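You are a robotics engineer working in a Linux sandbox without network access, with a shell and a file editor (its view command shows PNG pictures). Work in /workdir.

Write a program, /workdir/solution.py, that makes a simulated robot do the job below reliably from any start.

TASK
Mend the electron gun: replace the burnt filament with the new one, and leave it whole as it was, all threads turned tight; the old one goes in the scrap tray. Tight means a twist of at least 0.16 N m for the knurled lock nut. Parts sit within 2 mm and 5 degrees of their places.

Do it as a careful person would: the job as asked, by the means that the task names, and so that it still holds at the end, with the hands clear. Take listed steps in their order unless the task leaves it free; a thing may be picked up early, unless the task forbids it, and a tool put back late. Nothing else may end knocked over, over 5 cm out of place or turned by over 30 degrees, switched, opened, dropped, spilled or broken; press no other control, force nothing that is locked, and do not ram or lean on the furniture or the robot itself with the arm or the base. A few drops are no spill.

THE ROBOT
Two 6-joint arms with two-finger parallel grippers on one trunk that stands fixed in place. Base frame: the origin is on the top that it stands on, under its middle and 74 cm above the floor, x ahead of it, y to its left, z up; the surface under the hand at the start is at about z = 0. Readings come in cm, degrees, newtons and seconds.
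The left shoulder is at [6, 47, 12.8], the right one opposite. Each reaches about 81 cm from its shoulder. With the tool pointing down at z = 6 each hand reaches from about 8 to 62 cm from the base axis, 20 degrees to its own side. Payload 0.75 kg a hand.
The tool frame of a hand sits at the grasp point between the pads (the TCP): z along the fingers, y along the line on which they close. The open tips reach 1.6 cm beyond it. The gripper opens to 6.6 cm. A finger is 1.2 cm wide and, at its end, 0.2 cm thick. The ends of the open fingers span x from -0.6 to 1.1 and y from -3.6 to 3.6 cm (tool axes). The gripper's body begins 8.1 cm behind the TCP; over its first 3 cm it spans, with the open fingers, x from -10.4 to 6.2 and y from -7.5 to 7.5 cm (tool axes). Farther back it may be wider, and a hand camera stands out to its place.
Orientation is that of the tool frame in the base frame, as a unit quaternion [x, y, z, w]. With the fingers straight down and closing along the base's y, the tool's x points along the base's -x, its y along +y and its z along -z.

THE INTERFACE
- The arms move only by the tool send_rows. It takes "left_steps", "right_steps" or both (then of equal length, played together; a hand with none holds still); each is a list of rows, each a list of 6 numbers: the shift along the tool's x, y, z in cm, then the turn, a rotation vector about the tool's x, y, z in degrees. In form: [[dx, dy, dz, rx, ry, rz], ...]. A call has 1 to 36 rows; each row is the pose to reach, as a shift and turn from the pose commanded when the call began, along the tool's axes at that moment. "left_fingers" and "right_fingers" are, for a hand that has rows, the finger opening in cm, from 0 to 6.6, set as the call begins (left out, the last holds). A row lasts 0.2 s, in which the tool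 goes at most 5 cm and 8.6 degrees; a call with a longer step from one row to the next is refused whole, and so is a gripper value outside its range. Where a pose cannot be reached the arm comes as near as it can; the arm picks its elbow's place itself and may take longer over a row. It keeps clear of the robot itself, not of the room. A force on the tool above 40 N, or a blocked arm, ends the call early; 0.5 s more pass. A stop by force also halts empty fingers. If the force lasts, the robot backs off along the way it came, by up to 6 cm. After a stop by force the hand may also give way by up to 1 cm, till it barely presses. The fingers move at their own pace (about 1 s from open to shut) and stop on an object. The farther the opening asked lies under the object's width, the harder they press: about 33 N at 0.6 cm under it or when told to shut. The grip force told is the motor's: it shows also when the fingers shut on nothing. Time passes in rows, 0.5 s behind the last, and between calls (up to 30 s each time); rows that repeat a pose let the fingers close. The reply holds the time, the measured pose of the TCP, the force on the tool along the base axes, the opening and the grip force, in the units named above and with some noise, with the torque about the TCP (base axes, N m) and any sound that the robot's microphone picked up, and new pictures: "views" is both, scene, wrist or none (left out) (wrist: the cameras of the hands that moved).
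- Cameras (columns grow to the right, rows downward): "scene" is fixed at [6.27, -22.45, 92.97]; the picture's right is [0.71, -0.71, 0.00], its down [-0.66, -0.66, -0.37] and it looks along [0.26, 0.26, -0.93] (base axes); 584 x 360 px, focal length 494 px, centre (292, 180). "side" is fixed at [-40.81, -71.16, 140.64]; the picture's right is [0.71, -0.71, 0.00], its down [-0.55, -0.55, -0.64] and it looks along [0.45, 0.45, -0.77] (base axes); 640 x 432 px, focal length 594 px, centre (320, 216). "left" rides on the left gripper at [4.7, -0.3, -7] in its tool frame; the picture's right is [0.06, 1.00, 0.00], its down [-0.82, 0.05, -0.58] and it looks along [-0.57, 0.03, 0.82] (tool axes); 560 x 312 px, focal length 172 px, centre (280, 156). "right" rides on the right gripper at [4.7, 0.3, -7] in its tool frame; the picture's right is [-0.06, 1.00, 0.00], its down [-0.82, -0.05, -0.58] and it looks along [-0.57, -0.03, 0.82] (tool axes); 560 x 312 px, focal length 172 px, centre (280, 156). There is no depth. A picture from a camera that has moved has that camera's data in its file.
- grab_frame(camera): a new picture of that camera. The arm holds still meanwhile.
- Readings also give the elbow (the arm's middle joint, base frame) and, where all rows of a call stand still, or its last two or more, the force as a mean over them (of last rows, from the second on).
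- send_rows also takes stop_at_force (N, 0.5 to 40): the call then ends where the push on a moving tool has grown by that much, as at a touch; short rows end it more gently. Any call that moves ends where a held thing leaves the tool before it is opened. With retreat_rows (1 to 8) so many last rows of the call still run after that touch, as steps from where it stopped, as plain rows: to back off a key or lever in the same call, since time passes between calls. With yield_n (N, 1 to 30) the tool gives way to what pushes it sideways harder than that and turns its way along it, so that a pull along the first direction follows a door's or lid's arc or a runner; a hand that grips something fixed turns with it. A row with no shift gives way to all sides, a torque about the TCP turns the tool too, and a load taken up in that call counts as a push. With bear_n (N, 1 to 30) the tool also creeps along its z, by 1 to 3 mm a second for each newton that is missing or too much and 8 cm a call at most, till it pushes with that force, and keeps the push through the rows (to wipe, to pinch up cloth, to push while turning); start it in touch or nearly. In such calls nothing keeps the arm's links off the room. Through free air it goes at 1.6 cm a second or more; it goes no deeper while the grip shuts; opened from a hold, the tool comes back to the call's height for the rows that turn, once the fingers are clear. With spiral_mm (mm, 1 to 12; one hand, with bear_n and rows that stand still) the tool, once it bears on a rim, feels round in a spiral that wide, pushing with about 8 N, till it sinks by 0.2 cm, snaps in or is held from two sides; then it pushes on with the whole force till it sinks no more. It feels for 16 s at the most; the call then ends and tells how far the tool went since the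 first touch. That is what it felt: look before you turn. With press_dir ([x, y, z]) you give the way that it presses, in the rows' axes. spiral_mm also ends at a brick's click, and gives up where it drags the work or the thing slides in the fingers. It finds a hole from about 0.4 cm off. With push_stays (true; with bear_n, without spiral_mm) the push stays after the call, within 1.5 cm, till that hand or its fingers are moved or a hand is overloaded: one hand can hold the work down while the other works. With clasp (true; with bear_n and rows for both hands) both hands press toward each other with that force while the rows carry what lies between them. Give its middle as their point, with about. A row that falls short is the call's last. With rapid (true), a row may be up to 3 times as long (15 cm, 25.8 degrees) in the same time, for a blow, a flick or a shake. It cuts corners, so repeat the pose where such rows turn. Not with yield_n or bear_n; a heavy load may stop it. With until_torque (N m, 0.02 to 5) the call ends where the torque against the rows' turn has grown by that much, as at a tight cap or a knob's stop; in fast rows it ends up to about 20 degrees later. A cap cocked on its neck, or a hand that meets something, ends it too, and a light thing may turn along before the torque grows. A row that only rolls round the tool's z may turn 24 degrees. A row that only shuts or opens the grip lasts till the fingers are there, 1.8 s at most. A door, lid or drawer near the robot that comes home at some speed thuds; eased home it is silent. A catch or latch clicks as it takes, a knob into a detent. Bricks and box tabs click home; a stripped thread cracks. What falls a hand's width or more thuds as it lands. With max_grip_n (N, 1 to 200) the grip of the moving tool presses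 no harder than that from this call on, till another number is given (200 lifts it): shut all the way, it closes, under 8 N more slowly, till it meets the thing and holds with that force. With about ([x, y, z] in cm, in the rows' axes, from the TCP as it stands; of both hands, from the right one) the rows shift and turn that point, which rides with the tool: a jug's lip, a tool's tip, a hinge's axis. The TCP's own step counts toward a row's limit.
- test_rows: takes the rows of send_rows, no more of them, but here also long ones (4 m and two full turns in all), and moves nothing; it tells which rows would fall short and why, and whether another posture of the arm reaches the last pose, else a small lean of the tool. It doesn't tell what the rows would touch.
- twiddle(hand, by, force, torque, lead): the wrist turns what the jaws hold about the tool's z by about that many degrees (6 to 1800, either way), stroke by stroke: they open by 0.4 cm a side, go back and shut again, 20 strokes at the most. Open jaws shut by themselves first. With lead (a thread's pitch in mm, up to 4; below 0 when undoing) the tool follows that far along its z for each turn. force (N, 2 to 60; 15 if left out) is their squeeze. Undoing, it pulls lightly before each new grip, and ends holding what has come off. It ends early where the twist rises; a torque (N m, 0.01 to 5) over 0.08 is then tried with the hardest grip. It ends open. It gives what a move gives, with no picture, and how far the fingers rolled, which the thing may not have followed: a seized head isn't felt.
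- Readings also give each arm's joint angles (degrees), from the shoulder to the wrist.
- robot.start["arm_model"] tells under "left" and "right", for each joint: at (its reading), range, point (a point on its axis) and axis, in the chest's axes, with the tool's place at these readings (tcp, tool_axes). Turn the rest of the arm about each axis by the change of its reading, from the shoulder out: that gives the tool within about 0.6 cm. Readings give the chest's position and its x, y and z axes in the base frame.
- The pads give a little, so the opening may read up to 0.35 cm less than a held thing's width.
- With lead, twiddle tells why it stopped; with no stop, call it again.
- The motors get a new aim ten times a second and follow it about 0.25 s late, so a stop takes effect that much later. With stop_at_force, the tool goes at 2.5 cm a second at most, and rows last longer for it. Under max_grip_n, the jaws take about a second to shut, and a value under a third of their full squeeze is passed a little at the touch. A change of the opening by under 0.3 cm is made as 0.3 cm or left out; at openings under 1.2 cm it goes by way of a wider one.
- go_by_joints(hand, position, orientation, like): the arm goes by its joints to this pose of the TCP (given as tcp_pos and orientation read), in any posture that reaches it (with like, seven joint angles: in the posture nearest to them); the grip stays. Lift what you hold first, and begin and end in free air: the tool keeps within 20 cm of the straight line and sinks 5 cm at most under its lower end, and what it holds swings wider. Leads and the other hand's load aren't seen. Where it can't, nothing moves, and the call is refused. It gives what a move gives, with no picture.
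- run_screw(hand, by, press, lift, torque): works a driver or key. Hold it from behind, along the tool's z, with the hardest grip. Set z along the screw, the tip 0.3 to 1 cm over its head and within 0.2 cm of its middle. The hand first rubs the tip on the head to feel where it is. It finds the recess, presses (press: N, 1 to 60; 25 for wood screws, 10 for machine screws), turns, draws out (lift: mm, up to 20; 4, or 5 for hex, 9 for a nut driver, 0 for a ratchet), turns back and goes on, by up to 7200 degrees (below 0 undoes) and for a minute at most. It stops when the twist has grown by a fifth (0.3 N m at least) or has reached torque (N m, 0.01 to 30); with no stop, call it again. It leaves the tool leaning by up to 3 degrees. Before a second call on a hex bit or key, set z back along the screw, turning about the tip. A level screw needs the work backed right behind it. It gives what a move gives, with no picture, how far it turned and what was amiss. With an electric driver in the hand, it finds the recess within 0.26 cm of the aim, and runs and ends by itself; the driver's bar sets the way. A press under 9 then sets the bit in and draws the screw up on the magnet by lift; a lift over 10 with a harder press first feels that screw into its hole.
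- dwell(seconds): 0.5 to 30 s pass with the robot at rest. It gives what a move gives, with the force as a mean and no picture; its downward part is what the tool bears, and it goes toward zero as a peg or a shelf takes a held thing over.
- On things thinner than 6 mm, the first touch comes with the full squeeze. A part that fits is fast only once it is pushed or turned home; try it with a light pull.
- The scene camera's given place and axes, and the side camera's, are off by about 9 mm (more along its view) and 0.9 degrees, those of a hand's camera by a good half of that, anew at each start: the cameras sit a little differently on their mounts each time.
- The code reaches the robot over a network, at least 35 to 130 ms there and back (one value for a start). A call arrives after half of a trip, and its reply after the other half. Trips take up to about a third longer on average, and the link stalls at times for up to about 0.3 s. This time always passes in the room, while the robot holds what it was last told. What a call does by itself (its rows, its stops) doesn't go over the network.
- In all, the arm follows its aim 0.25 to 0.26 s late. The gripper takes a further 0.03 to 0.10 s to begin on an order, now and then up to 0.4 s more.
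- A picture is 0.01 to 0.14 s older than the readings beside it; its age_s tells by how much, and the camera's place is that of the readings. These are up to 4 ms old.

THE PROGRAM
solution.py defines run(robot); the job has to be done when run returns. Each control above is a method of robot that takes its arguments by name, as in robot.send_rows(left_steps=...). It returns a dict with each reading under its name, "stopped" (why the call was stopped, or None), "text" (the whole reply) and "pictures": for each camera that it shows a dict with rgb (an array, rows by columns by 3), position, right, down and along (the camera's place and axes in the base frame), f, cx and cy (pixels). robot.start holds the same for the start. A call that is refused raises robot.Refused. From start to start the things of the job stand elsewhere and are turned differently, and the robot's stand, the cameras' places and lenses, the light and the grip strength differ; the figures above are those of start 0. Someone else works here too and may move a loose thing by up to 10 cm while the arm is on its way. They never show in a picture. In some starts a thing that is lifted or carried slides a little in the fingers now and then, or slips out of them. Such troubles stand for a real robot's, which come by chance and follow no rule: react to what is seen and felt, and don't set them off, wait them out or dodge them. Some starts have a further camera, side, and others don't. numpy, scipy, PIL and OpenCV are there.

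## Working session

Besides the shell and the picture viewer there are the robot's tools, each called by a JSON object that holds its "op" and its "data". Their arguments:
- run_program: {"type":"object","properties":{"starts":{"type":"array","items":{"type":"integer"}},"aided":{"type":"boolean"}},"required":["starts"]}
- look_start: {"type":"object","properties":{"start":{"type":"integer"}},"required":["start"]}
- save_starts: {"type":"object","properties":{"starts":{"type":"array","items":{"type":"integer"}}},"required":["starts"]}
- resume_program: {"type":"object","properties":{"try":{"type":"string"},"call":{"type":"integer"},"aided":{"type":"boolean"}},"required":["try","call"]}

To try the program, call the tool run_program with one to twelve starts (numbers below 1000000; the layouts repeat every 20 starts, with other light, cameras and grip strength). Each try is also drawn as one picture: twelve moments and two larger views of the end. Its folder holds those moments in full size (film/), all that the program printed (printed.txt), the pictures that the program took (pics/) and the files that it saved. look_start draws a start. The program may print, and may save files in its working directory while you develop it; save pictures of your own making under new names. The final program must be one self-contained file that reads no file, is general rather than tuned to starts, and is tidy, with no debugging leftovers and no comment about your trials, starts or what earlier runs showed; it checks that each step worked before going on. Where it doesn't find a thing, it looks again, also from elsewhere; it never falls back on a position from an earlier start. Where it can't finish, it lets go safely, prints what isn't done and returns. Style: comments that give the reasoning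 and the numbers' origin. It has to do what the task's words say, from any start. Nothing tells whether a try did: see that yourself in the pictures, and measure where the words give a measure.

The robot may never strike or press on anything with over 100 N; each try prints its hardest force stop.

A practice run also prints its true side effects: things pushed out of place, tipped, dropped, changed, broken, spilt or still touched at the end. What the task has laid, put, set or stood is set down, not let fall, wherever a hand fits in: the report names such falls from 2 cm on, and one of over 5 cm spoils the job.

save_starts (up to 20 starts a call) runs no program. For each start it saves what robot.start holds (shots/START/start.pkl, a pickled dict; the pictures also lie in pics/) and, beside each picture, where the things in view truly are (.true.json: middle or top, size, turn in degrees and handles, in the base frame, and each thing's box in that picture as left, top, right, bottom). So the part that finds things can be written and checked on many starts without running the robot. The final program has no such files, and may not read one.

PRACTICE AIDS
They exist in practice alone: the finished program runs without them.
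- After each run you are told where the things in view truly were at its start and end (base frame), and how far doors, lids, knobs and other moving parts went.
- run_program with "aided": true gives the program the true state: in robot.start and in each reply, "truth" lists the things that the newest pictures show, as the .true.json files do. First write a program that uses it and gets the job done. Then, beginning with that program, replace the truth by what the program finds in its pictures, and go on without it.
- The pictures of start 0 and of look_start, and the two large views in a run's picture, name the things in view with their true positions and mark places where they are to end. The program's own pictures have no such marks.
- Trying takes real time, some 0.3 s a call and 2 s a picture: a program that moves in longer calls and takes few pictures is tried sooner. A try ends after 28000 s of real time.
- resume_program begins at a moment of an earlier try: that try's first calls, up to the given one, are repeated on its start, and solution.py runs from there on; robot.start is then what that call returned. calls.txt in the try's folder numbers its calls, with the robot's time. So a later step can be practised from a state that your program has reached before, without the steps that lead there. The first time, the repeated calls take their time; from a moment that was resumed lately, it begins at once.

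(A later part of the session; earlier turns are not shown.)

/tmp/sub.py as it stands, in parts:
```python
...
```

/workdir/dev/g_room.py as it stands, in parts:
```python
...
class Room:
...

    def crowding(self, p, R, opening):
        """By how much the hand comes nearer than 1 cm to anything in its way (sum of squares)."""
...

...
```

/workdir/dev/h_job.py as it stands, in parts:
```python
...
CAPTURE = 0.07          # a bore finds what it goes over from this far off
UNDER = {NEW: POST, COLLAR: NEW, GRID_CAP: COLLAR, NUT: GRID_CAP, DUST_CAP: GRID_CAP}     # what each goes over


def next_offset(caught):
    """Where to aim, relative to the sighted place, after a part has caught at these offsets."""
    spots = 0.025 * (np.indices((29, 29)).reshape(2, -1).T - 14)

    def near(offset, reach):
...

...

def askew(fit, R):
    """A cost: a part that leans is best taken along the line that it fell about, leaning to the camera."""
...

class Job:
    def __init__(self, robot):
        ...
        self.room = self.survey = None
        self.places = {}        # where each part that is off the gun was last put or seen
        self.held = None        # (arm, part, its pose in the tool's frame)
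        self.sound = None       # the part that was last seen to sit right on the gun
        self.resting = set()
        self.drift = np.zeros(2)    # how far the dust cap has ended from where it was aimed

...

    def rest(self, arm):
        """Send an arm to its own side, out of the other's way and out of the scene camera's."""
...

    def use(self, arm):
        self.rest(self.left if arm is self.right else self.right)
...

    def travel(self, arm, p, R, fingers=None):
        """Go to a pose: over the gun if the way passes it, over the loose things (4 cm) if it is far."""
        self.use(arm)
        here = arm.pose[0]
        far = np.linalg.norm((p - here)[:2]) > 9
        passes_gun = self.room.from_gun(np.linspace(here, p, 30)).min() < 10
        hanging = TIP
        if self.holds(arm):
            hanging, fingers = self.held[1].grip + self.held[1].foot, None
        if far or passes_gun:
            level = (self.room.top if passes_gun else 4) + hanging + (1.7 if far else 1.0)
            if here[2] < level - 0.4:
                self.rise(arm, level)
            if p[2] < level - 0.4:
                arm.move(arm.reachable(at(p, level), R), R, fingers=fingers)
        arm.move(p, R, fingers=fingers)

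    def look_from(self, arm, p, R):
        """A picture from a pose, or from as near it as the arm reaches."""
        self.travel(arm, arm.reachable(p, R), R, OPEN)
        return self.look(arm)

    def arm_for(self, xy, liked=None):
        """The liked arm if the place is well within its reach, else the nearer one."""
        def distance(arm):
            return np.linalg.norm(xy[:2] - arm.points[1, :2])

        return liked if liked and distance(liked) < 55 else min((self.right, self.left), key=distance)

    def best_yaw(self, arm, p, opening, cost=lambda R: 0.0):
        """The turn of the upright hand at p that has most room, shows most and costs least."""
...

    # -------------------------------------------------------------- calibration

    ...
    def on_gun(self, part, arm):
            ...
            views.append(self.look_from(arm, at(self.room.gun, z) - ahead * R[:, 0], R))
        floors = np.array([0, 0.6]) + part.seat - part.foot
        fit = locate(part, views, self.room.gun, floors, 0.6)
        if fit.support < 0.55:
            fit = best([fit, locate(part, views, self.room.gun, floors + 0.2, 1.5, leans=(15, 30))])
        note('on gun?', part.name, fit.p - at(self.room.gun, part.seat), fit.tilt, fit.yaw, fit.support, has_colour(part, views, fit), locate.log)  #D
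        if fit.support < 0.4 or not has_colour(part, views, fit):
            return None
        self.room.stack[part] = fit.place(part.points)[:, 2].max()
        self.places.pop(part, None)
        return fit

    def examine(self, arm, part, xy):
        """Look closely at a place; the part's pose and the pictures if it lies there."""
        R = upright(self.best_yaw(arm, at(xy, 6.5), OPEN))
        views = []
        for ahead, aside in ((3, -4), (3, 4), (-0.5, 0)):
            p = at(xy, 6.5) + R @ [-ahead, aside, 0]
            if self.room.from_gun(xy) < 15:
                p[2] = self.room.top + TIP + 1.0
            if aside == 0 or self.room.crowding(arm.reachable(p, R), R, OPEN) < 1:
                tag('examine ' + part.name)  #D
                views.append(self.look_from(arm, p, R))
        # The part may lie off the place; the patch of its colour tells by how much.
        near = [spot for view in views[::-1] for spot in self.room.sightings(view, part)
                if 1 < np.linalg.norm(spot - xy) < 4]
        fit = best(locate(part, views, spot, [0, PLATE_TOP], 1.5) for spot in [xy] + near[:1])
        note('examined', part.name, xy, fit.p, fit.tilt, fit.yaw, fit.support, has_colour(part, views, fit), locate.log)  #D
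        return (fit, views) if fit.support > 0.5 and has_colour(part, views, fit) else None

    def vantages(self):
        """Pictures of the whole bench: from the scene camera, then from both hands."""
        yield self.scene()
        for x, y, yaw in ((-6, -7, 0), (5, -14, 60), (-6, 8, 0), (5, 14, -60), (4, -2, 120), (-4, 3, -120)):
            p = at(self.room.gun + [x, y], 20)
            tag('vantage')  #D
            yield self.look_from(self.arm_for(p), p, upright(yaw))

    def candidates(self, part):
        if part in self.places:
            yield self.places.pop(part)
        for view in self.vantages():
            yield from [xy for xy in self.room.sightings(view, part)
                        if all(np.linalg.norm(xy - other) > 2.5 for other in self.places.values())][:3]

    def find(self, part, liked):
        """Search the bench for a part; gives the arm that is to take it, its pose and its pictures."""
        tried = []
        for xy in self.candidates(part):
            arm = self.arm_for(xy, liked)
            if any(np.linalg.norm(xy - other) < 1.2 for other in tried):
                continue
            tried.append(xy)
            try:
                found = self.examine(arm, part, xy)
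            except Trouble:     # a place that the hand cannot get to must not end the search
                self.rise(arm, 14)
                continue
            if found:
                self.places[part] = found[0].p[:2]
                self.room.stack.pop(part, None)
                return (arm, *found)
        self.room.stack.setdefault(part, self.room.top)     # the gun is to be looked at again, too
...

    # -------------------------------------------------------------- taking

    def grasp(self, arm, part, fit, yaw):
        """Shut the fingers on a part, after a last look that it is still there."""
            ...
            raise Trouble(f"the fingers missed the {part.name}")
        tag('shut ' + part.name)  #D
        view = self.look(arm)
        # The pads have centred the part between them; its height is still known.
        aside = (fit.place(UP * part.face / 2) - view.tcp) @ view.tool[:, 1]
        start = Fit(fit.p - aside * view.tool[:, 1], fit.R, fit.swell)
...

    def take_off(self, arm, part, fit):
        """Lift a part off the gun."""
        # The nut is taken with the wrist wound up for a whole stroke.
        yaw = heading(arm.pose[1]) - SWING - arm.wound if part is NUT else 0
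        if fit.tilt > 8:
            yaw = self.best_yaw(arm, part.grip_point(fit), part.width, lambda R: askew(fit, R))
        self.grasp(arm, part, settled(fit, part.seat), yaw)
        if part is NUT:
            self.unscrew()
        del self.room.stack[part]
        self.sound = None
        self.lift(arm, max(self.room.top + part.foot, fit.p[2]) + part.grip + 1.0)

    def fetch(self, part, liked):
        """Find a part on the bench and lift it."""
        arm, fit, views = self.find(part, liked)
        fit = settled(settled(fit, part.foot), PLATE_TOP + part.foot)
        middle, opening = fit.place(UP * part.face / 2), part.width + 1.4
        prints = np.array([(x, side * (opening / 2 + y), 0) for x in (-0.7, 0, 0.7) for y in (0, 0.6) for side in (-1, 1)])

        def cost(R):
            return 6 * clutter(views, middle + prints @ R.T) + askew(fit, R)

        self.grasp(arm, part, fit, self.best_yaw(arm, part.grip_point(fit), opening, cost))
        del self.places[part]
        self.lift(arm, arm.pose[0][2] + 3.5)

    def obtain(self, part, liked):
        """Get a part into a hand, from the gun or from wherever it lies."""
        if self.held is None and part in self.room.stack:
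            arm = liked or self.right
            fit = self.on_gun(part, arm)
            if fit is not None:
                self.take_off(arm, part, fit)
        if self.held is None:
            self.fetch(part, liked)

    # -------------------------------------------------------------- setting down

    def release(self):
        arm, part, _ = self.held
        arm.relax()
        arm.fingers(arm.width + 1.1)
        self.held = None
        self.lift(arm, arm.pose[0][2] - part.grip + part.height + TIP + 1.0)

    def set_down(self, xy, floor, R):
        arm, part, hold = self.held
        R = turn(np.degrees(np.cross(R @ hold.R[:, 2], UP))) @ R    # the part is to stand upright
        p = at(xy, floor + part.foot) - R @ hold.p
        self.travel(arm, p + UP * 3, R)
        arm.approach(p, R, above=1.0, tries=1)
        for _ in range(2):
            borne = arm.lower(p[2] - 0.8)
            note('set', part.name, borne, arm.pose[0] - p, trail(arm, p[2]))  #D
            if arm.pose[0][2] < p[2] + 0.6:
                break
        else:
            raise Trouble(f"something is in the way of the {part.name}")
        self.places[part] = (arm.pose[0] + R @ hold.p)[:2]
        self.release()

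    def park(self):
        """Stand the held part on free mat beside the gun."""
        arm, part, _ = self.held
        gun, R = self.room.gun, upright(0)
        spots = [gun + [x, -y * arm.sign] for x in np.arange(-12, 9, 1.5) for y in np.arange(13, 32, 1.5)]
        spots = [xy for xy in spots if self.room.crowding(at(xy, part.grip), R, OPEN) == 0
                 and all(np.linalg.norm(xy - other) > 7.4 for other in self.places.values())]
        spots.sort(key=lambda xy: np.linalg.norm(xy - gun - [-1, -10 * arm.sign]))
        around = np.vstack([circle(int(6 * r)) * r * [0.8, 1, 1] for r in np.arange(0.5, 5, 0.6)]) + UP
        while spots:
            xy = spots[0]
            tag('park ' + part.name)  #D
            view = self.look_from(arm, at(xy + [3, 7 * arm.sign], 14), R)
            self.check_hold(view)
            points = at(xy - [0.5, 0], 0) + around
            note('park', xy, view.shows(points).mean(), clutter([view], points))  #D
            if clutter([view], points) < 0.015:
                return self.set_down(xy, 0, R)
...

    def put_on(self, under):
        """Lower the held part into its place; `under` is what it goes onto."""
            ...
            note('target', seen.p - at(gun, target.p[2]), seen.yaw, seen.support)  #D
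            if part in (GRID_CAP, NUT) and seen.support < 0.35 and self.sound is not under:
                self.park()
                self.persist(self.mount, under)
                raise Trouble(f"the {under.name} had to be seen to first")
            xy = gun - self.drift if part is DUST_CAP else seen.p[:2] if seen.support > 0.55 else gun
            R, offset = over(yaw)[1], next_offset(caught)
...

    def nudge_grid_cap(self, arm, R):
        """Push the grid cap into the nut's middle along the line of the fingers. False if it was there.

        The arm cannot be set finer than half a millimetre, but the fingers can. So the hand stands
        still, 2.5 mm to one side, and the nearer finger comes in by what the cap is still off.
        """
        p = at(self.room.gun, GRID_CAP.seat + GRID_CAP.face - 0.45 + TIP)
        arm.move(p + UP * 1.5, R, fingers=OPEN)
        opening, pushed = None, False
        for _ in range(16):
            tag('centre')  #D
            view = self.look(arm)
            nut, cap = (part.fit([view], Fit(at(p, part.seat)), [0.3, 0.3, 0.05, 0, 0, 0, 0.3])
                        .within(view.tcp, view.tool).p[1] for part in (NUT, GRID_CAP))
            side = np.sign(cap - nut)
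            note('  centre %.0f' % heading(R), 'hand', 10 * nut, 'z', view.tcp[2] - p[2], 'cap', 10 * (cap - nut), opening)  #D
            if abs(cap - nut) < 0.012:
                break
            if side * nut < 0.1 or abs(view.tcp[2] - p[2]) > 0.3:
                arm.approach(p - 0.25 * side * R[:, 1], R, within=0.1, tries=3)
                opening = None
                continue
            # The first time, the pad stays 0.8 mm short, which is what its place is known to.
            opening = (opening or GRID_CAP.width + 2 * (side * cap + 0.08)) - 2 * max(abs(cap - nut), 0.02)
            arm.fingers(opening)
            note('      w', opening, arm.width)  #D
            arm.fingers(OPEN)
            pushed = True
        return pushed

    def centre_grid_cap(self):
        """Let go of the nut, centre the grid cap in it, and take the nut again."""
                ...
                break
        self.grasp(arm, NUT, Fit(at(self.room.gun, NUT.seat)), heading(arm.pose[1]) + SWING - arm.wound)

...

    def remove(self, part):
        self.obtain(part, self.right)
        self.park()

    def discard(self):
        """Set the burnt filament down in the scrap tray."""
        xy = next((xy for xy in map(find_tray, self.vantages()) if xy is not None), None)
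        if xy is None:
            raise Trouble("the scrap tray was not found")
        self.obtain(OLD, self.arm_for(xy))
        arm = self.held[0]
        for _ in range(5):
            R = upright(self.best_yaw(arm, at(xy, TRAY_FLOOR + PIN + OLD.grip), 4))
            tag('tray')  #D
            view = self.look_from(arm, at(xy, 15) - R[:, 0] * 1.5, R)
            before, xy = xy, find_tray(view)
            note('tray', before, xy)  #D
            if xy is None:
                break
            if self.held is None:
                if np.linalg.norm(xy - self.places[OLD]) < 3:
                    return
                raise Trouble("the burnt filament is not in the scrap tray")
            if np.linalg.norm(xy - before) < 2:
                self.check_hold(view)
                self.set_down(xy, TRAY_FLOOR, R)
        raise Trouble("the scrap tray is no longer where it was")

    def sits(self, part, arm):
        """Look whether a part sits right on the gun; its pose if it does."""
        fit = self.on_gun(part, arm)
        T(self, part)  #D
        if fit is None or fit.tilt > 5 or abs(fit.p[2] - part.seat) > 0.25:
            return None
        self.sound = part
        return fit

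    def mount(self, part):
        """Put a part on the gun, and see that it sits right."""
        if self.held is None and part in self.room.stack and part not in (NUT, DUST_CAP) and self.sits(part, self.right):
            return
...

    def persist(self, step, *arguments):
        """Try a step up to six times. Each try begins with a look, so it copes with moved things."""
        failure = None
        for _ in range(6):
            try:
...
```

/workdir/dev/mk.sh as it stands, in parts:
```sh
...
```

View /workdir/start0/pics/000_scene.png

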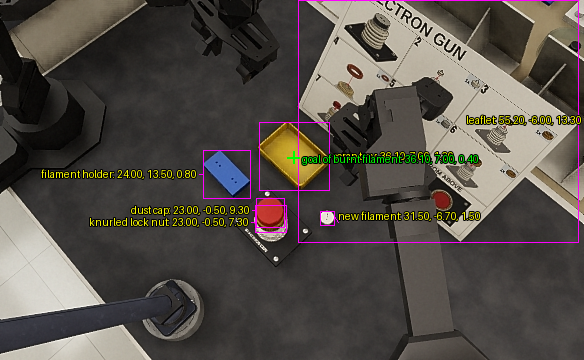

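```bash
cd /workdir; cat > /tmp/ed2.py <<'EOF'
import sys,re; sys.path.insert(0,'/tmp')
from sub import sub
f='/workdir/dev/h_job.py'
s=open(f).read()
def between(a,b,new):
    global s
    assert s.count(a)==1,(a,s.count(a)); i=s.index(a); j=s.index(b,i) if b else len(s)
    s=s[:i]+new+s[j:]
between('UNDER = {','\n\n\ndef next_offset','''PITCH = (-35, 50)       # pitched farther, the gripper's body would come down on the mat
# What each part goes over.
UNDER = {NEW: POST, PAIR: NEW, COLLAR: NEW, SPACER: COLLAR, GRID_CAP: PAIR, NUT: GRID_CAP, DUST_CAP: GRID_CAP}
# Where they wait, ahead of the gun and aside: the first ones farthest, so that none is carried over another.
PARKING = {DUST_CAP: (-6, 23), NUT: (3, 23), GRID_CAP: (-6, 13), PAIR: (3, 13)}''')
between('def askew(fit, R):','class Job:','''def leaning(part, axis):
    """How far a part leans away from the hand's camera, in degrees; its axis is given in the tool's frame."""
    return wrap(np.degrees(np.arctan2(-axis[0], -axis[2])), 180 if part is SPACER else 360)


def askew(part, fit, R):
    """A cost: a leaning part is best taken along the line that it fell about, so that a pitch rights it."""
    axis = fit.R[:, 2] @ R
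    lean = leaning(part, axis)
    return 40 * axis[1] ** 2 + abs(lean - np.clip(lean, *PITCH)) / 10 - axis[0] * (fit.tilt < TOPPLED)


''')
between('        self.places = {}        # where','        self.held = None','')
between('        self.resting = set()\n','        self.drift','''        self.apart = False      # whether the spacer has come off the collar
        self.resting = set()
''')
between('    def rest(self, arm):','    def use(self','''    def straighten(self, arm):
        """A pitched hand sweeps a wide cone as it turns, so it is set upright first."""
        p, R = arm.pose
        if pitched(R):
            R = upright(heading(R))
            arm.move(arm.reachable(p, R), R)

    def rest(self, arm):
        """Send an arm to its own side, out of the other's way and out of the scene camera's."""
        if arm not in self.resting:
            if arm.pose[0][2] < 16:
                self.rise(arm, 17)
            self.straighten(arm)
            arm.move([22, -38 * arm.sign, 25], upright(0))
            self.resting.add(arm)

''')
between('    def travel(self','    def look_from','''    def travel(self, arm, p, R, fingers=None):
        """Go to a pose, no higher than it takes to pass over the gun and the loose things (3 cm)."""
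        self.use(arm)
        here = arm.pose[0]
        far = np.linalg.norm((p - here)[:2]) > 9
        hanging = TIP
        if self.holds(arm):
            hanging, fingers = self.held[1].grip + self.held[1].foot, None

        def level(point):
            # The open fingers are 3.6 cm wide each way, and widen by a third of their height.
            ground = np.interp(self.room.from_gun(point), [7, 13], [self.room.top, 3])
            return ground + hanging + (1.7 if far else 1.0)

        turns = abs(wrap(heading(R) - heading(arm.pose[1]))) > 20
        if far or turns or self.room.from_gun(np.linspace(here, p, 30)).min() < 10:
            if here[2] < level(here) - 0.4:
                self.rise(arm, level(here))
            if far or turns:
                self.straighten(arm)
            carry = upright(heading(R)) if pitched(R) and (far or turns) else R
            if far or turns or p[2] < level(p) - 0.4:
                arm.move(arm.reachable(at(p, max(p[2], level(p))), carry), carry, fingers, step=2.2, level=level)
        if np.linalg.norm(p - arm.pose[0]) > 0.5 or not (far or turns) or pitched(R):
            arm.move(p, R, fingers)

''')
between('    def best_yaw(self','    # -------------------------------------------------------------- calibration','''    def best_turn(self, arm, point, opening, cost=lambda R: 0.0, pitches=(0,)):
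        """The tool axes R that have most room at point(R), show most and cost least."""
        options = []
        for yaw, pitch in itertools.product(range(-180, 180, 10), pitches):
            R = upright(yaw, pitch)
            p = point(R)
            q = arm.solve(p, R, arm.zero)
            if q is not None and abs(q[5]) < 160:
                hidden = self.room.hides(p[:2], p + R @ arm.mount[0])
                crowding = self.room.crowding(p, R, opening) * (5 if pitch else 1)
                options.append((crowding + 3 * hidden + cost(R) + (yaw / 300) ** 2, yaw, pitch))
        if not options:
            raise Trouble(f"the {arm.side} arm cannot reach {np.round(point(DOWN), 1)}")
        return upright(*min(options)[1:])

''')
between('        floors = np.array([0, 0.6])','    def vantages','''        floors = np.array([0, 0.6]) + part.seat - part.foot
        fit = locate(part, views, self.room.gun, floors, 0.6)
        note('on gun?', part.name, fit.p - at(self.room.gun, part.seat), fit.tilt, fit.yaw, fit.support, has_colour(part, views, fit), locate.log)  #D
        if fit.support < 0.55:
            other = likeliest(part, views, tumbled(part, views, self.room.gun, floors[1:], 1.5), NUT.seat - 1)
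            note('  tumbled', other and (other.p - at(self.room.gun, part.seat), other.tilt, other.support))  #D
            fit = other if other and other.support > max(0.55, fit.support + 0.1) else fit
        if fit.support < 0.4 or not has_colour(part, views, fit) or not self.unrivalled(part, views, fit):
            return None
        self.room.stack[part] = part.span(fit)[1]
        self.room.places.pop(part, None)
        return fit

    def unrivalled(self, part, views, fit):
        """After a fall, the collar and its spacer may each lie alone; whichever fits best is there."""
        if part not in self.room.fallen:
            return True
        for rival in {PAIR: (COLLAR, SPACER), COLLAR: (SPACER,), SPACER: (COLLAR,)}.get(part, ()):
            for rise in {0, part.face - rival.face}:
                other = rival.fit(views, Fit(fit.place(UP * rise), fit.R), [0.3, 0.3, 0.1, 3, 3, 0, 0.3])
                note('  rival', rival.name, rise, other.evidence, other.support, 'against', fit.evidence, has_colour(rival, views, other))  #D
                if other.evidence > fit.evidence and other.support > fit.support and has_colour(rival, views, other):
                    return False
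        return True

    def examine(self, arm, part, xy):
        """Look closely at a place; the part's pose and the pictures if it lies there."""
        room, views = self.room, []
        z = room.top + TIP + 1.0 if room.from_gun(xy) < 15 else 6.5 + 2 * (part in room.fallen)
        R = self.best_turn(arm, lambda R: at(xy, 6.5), OPEN)
        for ahead, aside in ((3, -4), (3, 4), (-0.5, 0)):
            p = at(xy, z) + R @ [-ahead, aside, 0]
            if aside == 0 or room.crowding(arm.reachable(p, R), R, OPEN) < 1:
                tag('examine ' + part.name)  #D
                views.append(self.look_from(arm, p, R))
        # The part may lie off the place; the patch of its colour tells by how much.
        near = [spot for view in views[::-1] for spot in room.sightings(view, part) if np.linalg.norm(spot - xy) < 4]
        spots = [xy] + [spot for spot in near if np.linalg.norm(spot - xy) > 1][:1]
        floors = [0, PLATE_TOP] if room.from_gun(xy) < 12 else [0]
        fits = [locate(part, views, spot, floors, 1.5) for spot in spots]
        note('examined', part.name, xy, best(fits).p, best(fits).tilt, best(fits).yaw, best(fits).support, has_colour(part, views, best(fits)), locate.log)  #D
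        if near and (part in room.fallen or not likeliest(part, views, fits, 0)):
            fits += tumbled(part, views, near[0], floors, 1.5)
        fit = likeliest(part, views, fits, 0)
        note('  chosen', fit and (fit.p.round(2), round(fit.tilt), round(fit.support, 2), round(fit.evidence)), len(near))  #D
        return (fit, views) if fit and self.unrivalled(part, views, fit) else None

''')
between('    def candidates(self, part):','    def find(self','''    def candidates(self, part):
        places = self.room.places
        if part in places:
            yield places.pop(part)
        for view in self.vantages():
            yield from [xy for xy in self.room.sightings(view, part)
                        if all(np.linalg.norm(xy - other) > 2.5 for other in places.values())][:3]

    def pieces(self, part):
        return (SPACER, COLLAR) if part is PAIR and self.apart else (part,)

    def miss(self, part):
        """A part was not found, so it may be on the gun after all, or the collar and spacer are not as thought."""
        room = self.room
        if part in (PAIR, COLLAR, SPACER):
            for piece in self.pieces(PAIR):
                room.stack.pop(piece, None)
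                room.places.pop(piece, None)
            part, self.apart = PAIR, not self.apart
        for piece in self.pieces(part):
            room.stack.setdefault(piece, max(room.top, piece.seat + piece.height))
            room.fallen.add(piece)

''')
between('                self.places[part] = found[0].p[:2]','    # -------------------------------------------------------------- taking','''                self.room.places[part] = part.middle(found[0])[:2]
                self.room.stack.pop(part, None)
                return (arm, *found)
        self.miss(part)
        raise Trouble(f"the {part.name} was not found")

''')
between('    def grasp(self','        tag(\'shut \'','''    def grasp(self, arm, part, fit, R):
        """Shut the fingers on a part, after a last look that it is still there."""
        opening, goal = part.width + 1.4, part.grip_point(fit, R)
        bite = TIP - part.grip + part.face      # how far the fingertips pass the part's face
        self.travel(arm, at(goal, part.span(fit)[1] + TIP + 0.8), R, opening)
        tag('pre ' + part.name)  #D
        view = self.look(arm)
        before = fit.p  #D
        fit = best(part.fit([view], fit, [0.5, 0.5, 0.02, 0.5, 0.5, 5 * part.foot, 0.3], guess=guess)
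                   for guess in (fit, part.slide(view, fit, 0.7)))
        note('pre', part.name, fit.p - before, fit.yaw, fit.support, 'yaw %.0f' % heading(R), pitched(R))  #D
        if fit.support < 0.35:
            raise Trouble(f"the {part.name} is no longer where it was")
        goal = part.grip_point(fit, R)
        arm.approach(goal + UP * bite, R, within=0.05, tries=3)
        for _ in range(3):
            if arm.pose[0][2] > goal[2] + 0.15:
                arm.shift(UP * (goal[2] - arm.pose[0][2]))
        miss = arm.pose[0] - goal  #D
        # The fingers may also meet a toppled grid cap at its flange, which is 4.5 mm wider.
        if arm.pose[0][2] > goal[2] + 0.4 or not arm.shut(part.width, 0.25 if fit.tilt < 8 else 0.55):
            note('missed', miss, arm.width)  #D
            raise Trouble(f"the fingers missed the {part.name}")
''')
s=s.replace('aside = (fit.place(UP * part.face / 2) - view.tcp)','aside = (part.middle(fit) - view.tcp)')
between('    def take_off(self','    # -------------------------------------------------------------- setting down','''    def take_off(self, arm, part, fit):
        """Lift a part off the gun."""
        # The nut is taken with the wrist wound up for a whole stroke.
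        threaded = part is NUT and fit.tilt < 8
        R = upright(heading(arm.pose[1]) - SWING - arm.wound if threaded else 0)
        if fit.tilt > 8:
            R = self.best_turn(arm, lambda R: part.grip_point(fit, R), part.width, lambda R: askew(part, fit, R))
        self.grasp(arm, part, settled(fit, part.seat), R)
        if threaded:
            self.unscrew()
        del self.room.stack[part]
        self.sound, low = None, part.span(fit)[0]
        self.lift(arm, arm.pose[0][2] + max(self.room.top - low, 0) + 1.0)

    def fetch(self, part, liked):
        """Find a part on the bench and lift it."""
        arm, fit, views = self.find(part, liked)
        fit = settled(settled(fit, part.foot), PLATE_TOP + part.foot)
        opening = part.width + 1.4
        prints = np.array([(x, side * (opening / 2 + y), 0)
                           for x in (-0.7, 0, 0.7) for y in (0, 0.6) for side in (-1, 1)])

        def cost(R):
            return 6 * clutter(views, part.middle(fit) + prints @ upright(heading(R)).T) + askew(part, fit, R)

        # A part on its head needs the hand's whole range of pitch to get onto its side.
        pitches = (0, PITCH[0]) if fit.tilt > 110 and part is not OLD else (0,)
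        del self.room.places[part]
        R = self.best_turn(arm, lambda R: part.grip_point(fit, R), opening, cost, pitches)
        self.room.places[part] = part.middle(fit)[:2]
        self.grasp(arm, part, fit, R)
        del self.room.places[part]
        self.lift(arm, arm.pose[0][2] + 2.5)

    def take(self, part, liked):
        """Get a part into a hand, from the gun or from wherever it lies."""
        if self.held and self.held[1] is not part:
            self.park()
        if self.held is None and part in self.room.stack:
            arm = liked or self.right
            fit = self.on_gun(part, arm)
            if fit is not None:
                self.take_off(arm, part, fit)
        if self.held is None:
            self.fetch(part, liked)

    def obtain(self, part, liked):
        """Get a part into a hand the right way up. Setting it down with the hand pitched rights it."""
        for _ in range(6):
            self.take(part, liked)
            # A filament rests at a slant on its pins and its rim, and is put in with the hand pitched.
            if abs(leaning(part, self.held[2].R[:, 2])) < (FALLEN + 8 if part.foot else 10):
                return
            self.park()
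        raise Trouble(f"the {part.name} does not stand up")

''')
between('    def release(self):','    def put_on(self','''    def release(self):
        arm, part, hold = self.held
        arm.relax()
        arm.fingers(arm.width + 1.1)
        self.held = None
        self.lift(arm, part.span(hold.carried(*arm.pose))[1] + TIP + 1.0)

    def set_down(self, xy, floor, R):
        """Set the held part down with the hand turned as R."""
        arm, part, hold = self.held
        self.travel(arm, at(xy, floor + part.foot + part.grip + 3), R)
        tag('down ' + part.name)  #D
        hold = self.check_hold(self.look(arm))
        fit = hold.carried(np.zeros(3), R)
        if fit.tilt < 8:
            R = turn(np.degrees(np.cross(fit.R[:, 2], UP))) @ R     # the part is to stand upright
            fit = hold.carried(np.zeros(3), R)
        # What comes down first is the part or a corner of the fingertips.
        p = at(xy - part.middle(fit)[:2], floor - min(part.span(fit)[0], TIP * R[2, 2] - 0.6 * abs(R[2, 0])))
        arm.approach(p, R, above=1.0, tries=1)
        for _ in range(2):
            borne = arm.lower(p[2] - 0.8)
            note('set', part.name, fit.tilt, borne, arm.pose[0] - p, trail(arm, p[2]))  #D
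            if arm.pose[0][2] < p[2] + 0.6:
                break
        else:
            raise Trouble(f"something is in the way of the {part.name}")
        self.room.places[part] = part.middle(hold.carried(*arm.pose))[:2]
        self.room.fallen = self.room.fallen - {part} if fit.tilt < 8 else self.room.fallen | {part}
        self.release()

    def free_spot(self, arm, part, pitch=0.0):
        """Look for bare mat beside the gun, with room for a hand of that pitch; gives the place and the hand's turn."""
        room = self.room
        ahead, aside = PARKING.get(part, (-2, 18))
        spots = [np.array([x, y]) for x in np.arange(-12, 9.5, 1.5) for y in np.arange(13, 34, 1.5)]
        spots.sort(key=lambda spot: np.linalg.norm(spot - [ahead, aside]))
        around = np.vstack([circle(int(6 * r)) * r * [0.8, 1, 1] for r in np.arange(0.5, 5, 0.6)]) + UP
        turns = [upright(yaw, pitch) for yaw in ((0, 45, -45, 90, -90, 135, -135) if abs(pitch) > 15 else (0,))]
        taken = [(xy, 7.4) for xy in room.places.values()]
        for spot in spots:
            xy = room.gun + spot * [1, -arm.sign]
            if any(np.linalg.norm(xy - other) < radius for other, radius in taken):
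                continue
            for R in turns:
                p = at(xy, part.grip)
                if room.crowding(p, R, OPEN) > 0 or arm.solve(p, R, arm.zero) is None:
                    continue
                tag('park ' + part.name)  #D
                view = self.look_from(arm, at(xy + [3, 7 * arm.sign], 14), upright(0))
                if self.holds(arm):
                    self.check_hold(view)
                points = at(xy - [0.5, 0], 0) + around
                note('park', xy, heading(R), pitch, view.shows(points).mean(), clutter([view], points))  #D
                if clutter([view], points) < 0.015:
                    return xy, R
                taken.append((xy, 3))
                break
        raise Trouble(f"there is no free place for the {part.name}")

    def park(self, spot=None):
        """Stand the held part on the mat beside the gun, as nearly upright as the hand's pitch allows."""
        arm, part, hold = self.held
        lean = leaning(part, hold.R[:, 2])
        # No pitch helps with a part that hangs on its head; it is taken anew where there is room.
        pitch = np.clip(lean, *PITCH) if 8 < abs(lean) < 160 and part is not OLD else 0
        xy, R = spot if spot and pitch == 0 else self.free_spot(arm, part, pitch)
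        self.set_down(xy, 0, R)

''')
between('''            if part in (GRID_CAP, NUT) and seen.support''','''            xy = gun - self.drift''','''            if part in (GRID_CAP, NUT) and seen.support < 0.35 and self.sound is not under:
                raise Trouble(f"the {under.name} has to be seen to first")
''')
between('    def nudge_grid_cap','    def centre_grid_cap','''    def nudge_grid_cap(self, arm, R):
        """Push the grid cap into the nut's middle along the line of the fingers. False if it was there.

        The arm cannot be set finer than half a millimetre, but the fingers can. So the hand stands
        still, 2.5 mm to one side, and the nearer finger comes in till the cap is in the middle.
        """
        p = at(self.room.gun, GRID_CAP.seat + GRID_CAP.face - 0.45 + TIP)
        arm.move(p + UP * 1.5, R, fingers=OPEN)
        gap, pushed = 0.03, False       # the pad's place is known to about this much
        for _ in range(16):
            tag('centre')  #D
            view = self.look(arm)
            nut, cap = (part.fit([view], Fit(at(p, part.seat)), [0.3, 0.3, 0.05, 0, 0, 0, 0.3])
                        .within(view.tcp, view.tool).p[1] for part in (NUT, GRID_CAP))
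            side = np.sign(cap - nut)
            note('  centre %.0f' % heading(R), 'hand', 10 * nut, 'z', view.tcp[2] - p[2], 'cap', 10 * (cap - nut), gap)  #D
            if abs(cap - nut) < 0.015:
                break
            if side * nut < 0.1 or abs(view.tcp[2] - p[2]) > 0.3:
                arm.approach(p - 0.25 * side * R[:, 1], R, within=0.1, tries=3)
                arm.relax()
                gap = 0.03
                continue
            arm.fingers(GRID_CAP.width + 2 * (side * nut + gap))
            arm.fingers(OPEN)
            gap, pushed = gap - 0.025, True
        return pushed

''')
s=s.replace("self.grasp(arm, NUT, Fit(at(self.room.gun, NUT.seat)), heading(arm.pose[1]) + SWING - arm.wound)","self.grasp(arm, NUT, Fit(at(self.room.gun, NUT.seat)), upright(heading(arm.pose[1]) + SWING - arm.wound))")
between('    def remove(self, part):','    def persist','''    def remove(self, part):
        """Take a part off the gun, or from where it fell, and stand it on the mat."""
        for piece in self.pieces(part):
            if self.held and self.held[1] is not piece:
                self.park()
            if self.held or piece in self.room.stack or piece in self.room.fallen:
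                # The place is found first, so that the part can be carried straight there, and low.
                spot = None if self.held or piece in self.room.fallen else self.free_spot(self.right, piece)
                self.take(piece, self.right)
                self.park(spot if self.holds(self.right) else None)

    def discard(self):
        """Set the burnt filament down in the scrap tray."""
        xy = next((xy for xy in map(find_tray, self.vantages()) if xy is not None), None)
        if xy is None:
            raise Trouble("the scrap tray was not found")
        self.take(OLD, self.arm_for(xy))
        arm = self.held[0]
        for _ in range(5):
            R = self.best_turn(arm, lambda R: at(xy, TRAY_FLOOR + PIN + OLD.grip), 4)
            tag('tray')  #D
            view = self.look_from(arm, at(xy, 15) - R[:, 0] * 1.5, R)
            before, xy = xy, find_tray(view)
            note('tray', before, xy)  #D
            if xy is None:
                break
            if self.held is None:
                if np.linalg.norm(xy - self.room.places[OLD]) < 3:
                    return
                raise Trouble("the burnt filament is not in the scrap tray")
            if np.linalg.norm(xy - before) < 2:
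                self.set_down(xy, TRAY_FLOOR, R)
        raise Trouble("the scrap tray is no longer where it was")

    def sits(self, part, arm):
        """Look whether a part sits right on the gun; its pose if it does."""
        fit = self.on_gun(part, arm)
        if fit is None and part.foot:       # one camera may be blinded by the white parts
            fit = self.on_gun(part, self.left if arm is self.right else self.right)
        T(self, part)  #D
        if fit is None or fit.tilt > 5 or abs(fit.p[2] - part.seat) > 0.25:
            return None
        self.sound = part
        self.room.fallen.discard(part)
        return fit

    def mount(self, part):
        """Put a part on the gun, and see that it sits right."""
        room, under = self.room, UNDER[part]
        if part is PAIR and self.apart:
            self.mount(SPACER)
            room.stack[PAIR] = max(room.stack.pop(piece) for piece in self.pieces(PAIR))
            self.apart, self.sound = False, PAIR
        if self.held and self.held[1] is not part:
            self.park()
        if self.sound is part or (not self.held and part in room.stack and part not in (NUT, DUST_CAP)
                                  and self.sits(part, self.right)):
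            return
        # A mishap may have upset what lies under it. Under the dust cap, the nut holds all fast.
        if self.sound is not under and part not in (NEW, DUST_CAP):
            if self.held or part in room.stack:
                self.remove(part)
            self.mount(under)
        sound = self.sound
        self.obtain(part, None if part is NEW else self.right)
        arm = self.held[0]
        self.put_on(under)
        self.sound = None
        if part is NUT:
            self.tighten()
        self.release()
        fit = self.sits(part, arm)
        if fit is None:
            raise Trouble(f"the {part.name} does not sit right")
        # The nut centres what is under it, but the dust cap has 3 mm of play. The look errs by 0.6 mm.
        if part is DUST_CAP and room.from_gun(fit.p) > 0.13:
            self.drift += 0.6 * np.clip(fit.p[:2] - room.gun, -0.2, 0.2)
            self.sound = None
            raise Trouble("the dust cap sits off the middle")

    def recover(self, trouble):
        """After a failed step: let go of what is lost or fast, and get the hands clear."""
        if self.held:
            arm, part, _ = self.held
            room, apart = self.room, self.room.from_gun(arm.pose[0])
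            if isinstance(trouble, Dropped):
                self.held, room.places[part] = None, arm.pose[0][:2]
                room.fallen.add(part)
                # The hand has gone on a little since the part left it.
                if apart < 9:
                    room.stack.setdefault(part, room.top + part.height + part.foot)
                    self.sound = None
            elif apart < 5 and part is NUT and not arm.tug():
                room.stack.setdefault(part, NUT.seat + THREAD + NUT.height)
                self.release()
        for arm in (self.right, self.left):
            if arm not in self.resting:
                if not self.holds(arm):
                    arm.fingers(max(arm.width + 1.1, 4.0))
                self.lift(arm, arm.pose[0][2] + 3 * (self.room is None or self.room.from_gun(arm.pose[0]) < 5))
                self.rise(arm, 8 if self.holds(arm) else 14)

''')
s=s.replace("        sound = self.sound\n","")
s=s.replace('''Try a step up to six times.''','Try a step up to ten times.').replace('''        failure = None
        for _ in range(6):''','''        failure = None
        for _ in range(10):''')
open(f,'w').write(s)
sub('k_run.py',('(DUST_CAP, NUT, GRID_CAP, COLLAR)]','(DUST_CAP, NUT, GRID_CAP, PAIR)]'),('for part in UNDER]','for part in (NEW, PAIR, GRID_CAP, NUT, DUST_CAP)]'))
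EOF
python3 /tmp/ed2.py; grep -n "self.places\|best_yaw\|COLLAR" dev/h_job.py dev/y_dbg.py; dev/mk.sh; python3 -m pyflakes solution.py 2>/dev/null | head
```

```text
dev/h_job.py:10:UNDER = {NEW: POST, PAIR: NEW, COLLAR: NEW, SPACER: COLLAR, GRID_CAP: PAIR, NUT: GRID_CAP, DUST_CAP: GRID_CAP}
dev/h_job.py:255:        for rival in {PAIR: (COLLAR, SPACER), COLLAR: (SPACER,), SPACER: (COLLAR,)}.get(part, ()):
dev/h_job.py:302:        return (SPACER, COLLAR) if part is PAIR and self.apart else (part,)
dev/h_job.py:307:        if part in (PAIR, COLLAR, SPACER):
```

```bash
cd /workdir; cat > /tmp/ed3.py <<'EOF'
import sys; sys.path.insert(0,'/tmp')
from sub import sub
sub('g_room.py',('''    def crowding(self''','''    def ground(self, point):
        """The height to pass over: the gun's top, sloping down to that of the loose things as the fingers taper."""
        return np.interp(self.from_gun(point), [7, 13], [self.top, 3])

    def crowding(self'''))
sub('h_job.py',
('''            # The open fingers are 3.6 cm wide each way, and widen by a third of their height.
            ground = np.interp(self.room.from_gun(point), [7, 13], [self.room.top, 3])
            return ground + hanging''','''            return self.room.ground(point) + hanging'''),
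('over the gun and the loose things (3 cm).','over the gun and the loose things.'),
('''        z = room.top + TIP + 1.0 if room.from_gun(xy) < 15 else 6.5 + 2 * (part in room.fallen)
''',''),
('''            p = at(xy, z) + R @ [-ahead, aside, 0]
''','''            p = at(xy, 0) + R @ [-ahead, aside, 0]
            p[2] = max(room.ground(p) + TIP + 1.0, 8.5 if part in room.fallen else 6.5)     # on its side it is higher
'''),
('''        threaded = part is NUT and fit.tilt < 8
        R = upright(heading(arm.pose[1]) - SWING - arm.wound if threaded else 0)
''','''        R = upright(heading(arm.pose[1]) - SWING - arm.wound if part is NUT else 0)
'''),
('''        if threaded:
''','''        if part is NUT and (fit.tilt < 8 or not arm.tug()):
'''),
('''        del self.room.places[part]
        R = self.best_turn(arm, lambda R: part.grip_point(fit, R), opening, cost, pitches)
        self.room.places[part] = part.middle(fit)[:2]
        self.grasp(arm, part, fit, R)
''','''        self.grasp(arm, part, fit, self.best_turn(arm, lambda R: part.grip_point(fit, R), opening, cost, pitches))
'''),
('''            if fit is not None:
                self.take_off(arm, part, fit)
''','''            if fit is None:
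                self.room.fallen.add(part)
            else:
                self.take_off(arm, part, fit)
'''),
('''        self.room.places[part] = part.middle(hold.carried(*arm.pose))[:2]
''','''        self.room.places[part] = part.middle(hold.carried(*arm.pose))[:2]
        self.room.stack.pop(part, None)
'''),
('''        for piece in self.pieces(part):
            if self.held and self.held[1] is not piece:
                self.park()
            if self.held or piece in self.room.stack or piece in self.room.fallen:
                # The place is found first, so that the part can be carried straight there, and low.
                spot = None if self.held or piece in self.room.fallen else self.free_spot(self.right, piece)
                self.take(piece, self.right)
                self.park(spot if self.holds(self.right) else None)
''','''        room = self.room
        for _ in range(10):
            piece = next((piece for piece in self.pieces(part) if piece in room.stack or piece in room.fallen), None)
            if self.held:
                self.park()
            elif piece is None:
                return
            else:
                # The place is found first, so that the part can be carried straight there, and low.
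                spot = None if piece in room.fallen else self.free_spot(self.right, piece)
                self.take(piece, self.right)
                self.park(spot if self.holds(self.right) else None)
        raise Trouble(f"the {part.name} does not stand up")
'''))
sub('y_dbg.py',('''and abs(t['centre'][2])>4]''','''and (part is None or abs(t['centre'][2])>4)]'''))
EOF
python3 /tmp/ed3.py
cat > /tmp/e12.py <<'EOF'
# drop test: the script itself opens the fingers now and then
_tr=Job.travel; DR=dict(n=0,last=None,rng=None,seen=set())
def travel(s,arm,p,R,fingers=None):
    if DR['rng'] is None: DR['rng']=np.random.default_rng(SEED+int(s.robot.start['pictures']['scene']['rgb'].sum())%100000)
    rng=DR['rng']
    if s.holds(arm) and DR['n']<MAXD and s.held[1] not in s.room.fallen and s.held[1] not in DR['seen'] and rng.random()<PD and not pitched(R):
        part=s.held[1]; here=arm.pose[0]; mid=here+rng.uniform(0,1)*(p-here)
        pitch=rng.choice(PITCHES)
        if pitch: mid=at(s.room.gun+unit((p if s.room.from_gun(p)>8 else here)[:2]-s.room.gun+[0,-arm.sign])*rng.uniform(12,20),0)
        mid[2]=max(mid[2],s.room.ground(mid)+part.grip+part.foot+1.5,0 if not pitch else 7 if pitch<60 else 11)
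        Rm=upright(heading(arm.pose[1]))
        if pitch:
            for yaw in rng.permutation(np.arange(-130,140,10)):
                q=arm.solve(mid,upright(yaw,pitch),arm.solve(mid,upright(yaw,pitch/2),arm.zero))
                if q is not None and abs(q[4])>35 and abs(q[3])<110 and abs(q[5])<140 and s.room.crowding(mid,upright(yaw,pitch),OPEN)==0: Rm=upright(yaw,pitch); break
        _tr(s,arm,mid,Rm)
        arm.fingers(OPEN); arm.fingers(OPEN); DR['n']+=1; DR['seen'].add(part)
        if pitched(Rm): s.rise(arm,mid[2]+3); s.straighten(arm)
        tag('dropped'); s.look(arm); note('DROP',part.name,mid-at(s.room.gun,0),pitch); T(s,None)
        raise Dropped('test drop')
    _tr(s,arm,p,R,fingers)
Job.travel=travel
EOF
(echo "SEED=1;MAXD=4;PD=0.3;PITCHES=[0,0,50,90,100]"; cat /tmp/e12.py) > /tmp/b.py; dev/mk.sh /tmp/b.py; cp /tmp/e12.py dev/t_drop.txt
```

```text
(no output)
```

{"op": "run_program", "data": {"starts": [0,3,6,9], "aided": true}}

```text
start 0: the program ran to its end; ended at 1426 s after 647 calls; force stops 0; side effects: eg burnt was dropped, not set down; picture: runs/040_start0/film.png
truly, at the start (base frame, cm): new filament middle [31.5, -6.7, 1.5], turned -143.0 degrees; dust cap middle [23.0, -0.5, 9.3], turned -90.0 degrees; knurled lock nut middle [23.0, -0.5, 7.3], turned -90.0 degrees; scrap top [36.1, 7.0, 0.4], turned -90.0 degrees; leaflet middle [55.2, -6.0, 13.3], turned -88.0 degrees; filament holder middle [24.0, 13.5, 0.8], turned -91.0 degrees; scrap tray middle [36.1, 7.0, 1.3], turned -90.0 degrees
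truly, at the end (base frame, cm): new filament middle [31.5, -6.7, 1.5], turned -143.0 degrees; centring collar middle [25.8, -13.4, 0.8], turned -89.0 degrees; copper spacer middle [25.9, -13.4, 1.4], turned -89.0 degrees; grid cap middle [17.3, -13.6, 1.2], turned -88.0 degrees; dust cap middle [17.0, -23.8, 1.1], turned -91.0 degrees; knurled lock nut middle [25.8, -23.9, 0.9], turned -109.0 degrees; burnt filament middle [37.6, 6.6, 1.7], turned -90.0 degrees; scrap top [36.1, 7.0, 0.4], turned -90.0 degrees; filament holder middle [24.0, 13.5, 0.8], turned -91.0 degrees; scrap tray middle [36.1, 7.0, 1.3], turned -90.0 degrees; curing box door middle [45.7, 73.9, 25.2], turned to 0.0 degrees (shut 0.0, open 110.0); curing box middle [35.1, 77.0, 24.5], turned 90.0 degrees
truly, parts that move: curing box door turns from 0 (shut) to 110 (open) degrees: 0 at the start, 0 to 0 on the way, 0 at the end
Hitch: test drop.
Hitch: the burnt filament was not found.
Hitch: the burnt filament was not found.
Hitch: the burnt filament was not found.
Hitch: the burnt filament was not found.
Hitch: the burnt filament was not found.
Hitch: the burnt filament was not found.
Hitch: the burnt filament was not found.
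Hitch: the burnt filament was not found.
Hitch: the burnt filament was not found.
Stopped, as the burnt filament was not found. Not done: put the burnt filament in the scrap tray; fit the new filament; fit the collar with its spacer; fit the grid cap; fit the lock nut; fit the dust cap.

start 3: the program ran to its end; ended at 796 s after 362 calls; force stops 0; side effects: none; picture: runs/040_start3/film.png
truly, at the start (base frame, cm): new filament middle [15.7, -0.7, 1.3], turned 89.0 degrees; dust cap middle [23.0, -0.5, 9.3], turned -90.0 degrees; knurled lock nut middle [23.0, -0.5, 7.3], turned -90.0 degrees; scrap top [35.0, 17.4, 0.4], turned -90.0 degrees; scrap tray middle [35.0, 17.4, 1.3], turned -90.0 degrees; filament holder middle [25.3, 17.7, 0.8], turned -109.0 degrees; leaflet middle [53.5, 2.8, 13.3], turned -96.0 degrees
truly, at the end (base frame, cm): 
truly, parts that move: curing box door turns from 0 (shut) to 110 (open) degrees: 0 at the start, 0 to 0 on the way, 0 at the end
Hitch: test drop.
Hitch: the fingers missed the lock nut.
Hitch: the fingers missed the lock nut.
Hitch: the fingers missed the lock nut.
Hitch: the fingers missed the lock nut.
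Hitch: the fingers missed the lock nut.
Hitch: the fingers missed the lock nut.
Hitch: the fingers missed the lock nut.
Hitch: the fingers missed the lock nut.
Hitch: the fingers missed the lock nut.
Stopped, as the fingers missed the lock nut. Not done: take off the lock nut; take off the grid cap; take off the collar with its spacer; put the burnt filament in the scrap tray; fit the new filament; fit the collar with its spacer; fit the grid cap; fit the lock nut; fit the dust cap.

start 6: the program ran to its end; ended at 2437 s after 1263 calls; force stops 5, the hardest at 44 N; side effects: none; picture: runs/040_start6/film.png
truly, at the start (base frame, cm): new filament middle [27.1, -3.3, 2.5], turned -25.0 degrees; dust cap middle [23.0, -0.5, 9.3], turned -90.0 degrees; knurled lock nut middle [23.0, -0.5, 7.3], turned -90.0 degrees; scrap top [31.8, 16.3, 0.4], turned -85.0 degrees; scrap tray middle [31.8, 16.3, 1.3], turned -85.0 degrees; filament holder middle [21.8, 19.6, 0.8], turned -95.0 degrees; leaflet middle [53.7, 8.4, 13.3], turned -88.0 degrees
truly, at the end (base frame, cm): new filament middle [23.0, -0.5, 7.9], turned -89.0 degrees; centring collar middle [22.9, -0.5, 8.0], turned -88.0 degrees; copper spacer middle [23.0, -0.5, 8.7], turned -86.0 degrees; grid cap middle [23.0, -0.5, 8.5], turned -82.0 degrees; dust cap middle [22.9, -0.5, 9.3], turned -90.0 degrees; knurled lock nut middle [23.0, -0.5, 7.3], turned 135.0 degrees; burnt filament middle [32.5, 13.6, 1.4], turned 100.0 degrees; scrap top [32.6, 13.9, 0.4], turned -78.0 degrees; filament holder middle [21.8, 19.6, 0.8], turned -95.0 degrees; scrap tray middle [32.6, 13.9, 1.3], turned -78.0 degrees
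Hitch: test drop.
Hitch: the part left the right hand.
Hitch: test drop.
Hitch: the left arm was stopped: stopped in row 4 (left hand): the force on the tool passed its limit at 44 N (the readings are from after the stop); the commanded pose is now the measured one.
Hitch: the left arm was stopped: stopped in row 5 (left hand): the force on the tool passed its limit at 44 N (the readings are from after the stop); the commanded pose is now the measured one.
Hitch: the left arm was stopped: stopped in row 5 (left hand): the force on the tool passed its limit at 42 N (the readings are from after the stop); the commanded pose is now the measured one.
Hitch: the left arm was stopped: stopped in row 4 (left hand): the force on the tool passed its limit at 44 N (the readings are from after the stop); the commanded pose is now the measured one.
Hitch: the left arm was stopped: stopped in row 5 (left hand): the force on the tool passed its limit at 42 N (the readings are from after the stop); the commanded pose is now the measured one.
Hitch: test drop.
Hitch: test drop.
Hitch: the collar with its spacer was not found.
Hitch: something is in the way of the copper spacer.
The gun is mended.

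start 9: the program ran to its end; ended at 4426 s after 2521 calls; force stops 0; side effects: none; picture: runs/040_start9/film.png
truly, at the start (base frame, cm): new filament middle [11.2, 12.9, 1.3], turned -180.0 degrees; dust cap middle [23.0, -0.5, 9.3], turned -90.0 degrees; knurled lock nut middle [23.0, -0.5, 7.3], turned -90.0 degrees; scrap top [34.8, 15.8, 0.4], turned 77.0 degrees; leaflet middle [53.2, -2.8, 13.3], turned -92.0 degrees; scrap tray middle [34.8, 15.8, 1.3], turned 77.0 degrees; filament holder middle [23.1, 20.7, 0.8], turned -106.0 degrees; curing box door middle [45.7, 73.9, 25.2], turned to 0.0 degrees (shut 0.0, open 110.0)
truly, at the end (base frame, cm): new filament middle [15.6, 16.7, 1.0], turned 111.0 degrees; centring collar middle [25.9, -13.3, 0.8], turned -90.0 degrees; copper spacer middle [25.9, -13.3, 1.4], turned -90.0 degrees; grid cap middle [17.0, -13.5, 1.2], turned -87.0 degrees; dust cap middle [16.8, -23.7, 1.1], turned -91.0 degrees; knurled lock nut middle [25.6, -23.5, 0.9], turned -111.0 degrees; burnt filament middle [34.4, 15.4, 1.7], turned -90.0 degrees; scrap top [35.2, 15.6, 0.4], turned 76.0 degrees; filament holder middle [23.1, 20.7, 0.8], turned -106.0 degrees; scrap tray middle [35.2, 15.6, 1.3], turned 76.0 degrees; curing box door middle [45.7, 73.9, 25.2], turned to 0.0 degrees (shut 0.0, open 110.0); curing box middle [35.1, 77.0, 24.5], turned 90.0 degrees
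truly, parts that move: curing box door turns from 0 (shut) to 110 (open) degrees: 0 at the start, 0 to 0 on the way, 0 at the end
Hitch: test drop.
Hitch: the new filament does not stand up.
Hitch: the new filament does not stand up.
Hitch: the new filament does not stand up.
Hitch: the new filament does not stand up.
Hitch: the new filament does not stand up.
Hitch: something is in the way of the new filament.
Hitch: something is in the way of the new filament.
Hitch: something is in the way of the new filament.
Hitch: something is in the way of the new filament.
Stopped, as something is in the way of the new filament. Not done: fit the new filament; fit the collar with its spacer; fit the grid cap; fit the lock nut; fit the dust cap.
```

```bash
cd /workdir; grep -A14 DROP runs/040_start0/notes.txt | cut -c1-230; echo; grep -A16 DROP runs/040_start3/notes.txt | cut -c1-230
```

```text
300: DROP burnt filament [13.24 7.29 11.00] 100
300:   T filament [31.5, -6.7, 1.5] y-143.0 t0; collar [25.8, -13.4, 0.8] y-89.0 t0; spacer [25.9, -13.4, 1.4] y-89.0 t0; cap [17.3, -13.6, 1.2] y-88.0 t0; cap [17.0, -23.8, 1.1] y-91.0 t0; nut [25.8, -23.9, 0.9] y-109.0 t0; filam
300: HITCH test drop
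307: examined burnt filament [35.49 6.86] [36.72 6.87 0.61] 33.47 90.52 0.95 False [(33, 0.95), (33, 0.92), (32, 0.94)]
307:   chosen None 1
328: examined burnt filament [36.74 6.87] [36.66 6.86 0.65] 33.47 90.88 0.97 False [(33, 0.97), (33, 0.96), (32, 0.97)]
328:   chosen None 1
339: examined burnt filament [-17.93 -25.70] [-18.14 -27.20 0.72] 33.47 -130.77 0.10 False [(33, 0.1), (33, 0.09), (10, 0.1)]
339:   chosen None 0
339: HITCH the burnt filament was not found
353: on gun? burnt filament [0.38 0.73 -0.12] 0.00 34.89 0.17 False [(0, 0.17), (33, 0.16), (33, 0.18)]
353:   tumbled None
373: examined burnt filament [-14.72 -10.51] [-12.84 -9.74 0.61] 33.47 -72.48 0.12 False [(33, 0.12), (33, 0.11), (31, 0.1)]
373:   chosen None 0
378: HITCH the burnt filament was not found

197: DROP lock nut [2.06 -16.80 11.00] 90
197: HITCH test drop
205: examined lock nut [24.33 -17.28] [24.91 -15.67 -0.01] 0.00 0.01 0.02 False [(0, 0.02), (0, 0.01), (3, 0.02)]
205:   chosen None 0
214: examined lock nut [20.76 -10.07] [20.90 -9.77 -0.07] 0.00 0.06 0.67 True [(0, 0.67), (0, 0.43), (0, 0.66)]
214:   chosen (array([20.87, -9.76,  1.83]), 179, np.float64(0.92), 249) 3
217: pre lock nut [0.00 0.02 0.03] -0.34 1.00 yaw -20 True
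222: missed [0.11 0.10 0.51] 6.37
222: HITCH the fingers missed the lock nut
230: examined lock nut [20.88 -9.77] [20.90 -9.77 -0.07] 0.00 0.07 0.65 True [(0, 0.65), (0, 0.65), (0, 0.65)]
230:   chosen (array([20.87, -9.77,  1.81]), 178, np.float64(0.84), 215) 3
233: pre lock nut [-0.03 -0.01 0.03] -0.43 1.00 yaw -10 True
239: missed [0.04 0.11 0.52] 6.41
239: HITCH the fingers missed the lock nut
247: examined lock nut [20.90 -9.77] [20.92 -9.76 -0.05] 0.00 0.01 0.65 True [(0, 0.65), (0, 0.65), (0, 0.65)]
247:   chosen (array([20.89, -9.75,  1.83]), 179, np.float64(0.88), 232) 3
250: pre lock nut [-0.02 -0.01 0.03] -0.38 1.00 yaw -30 True
```

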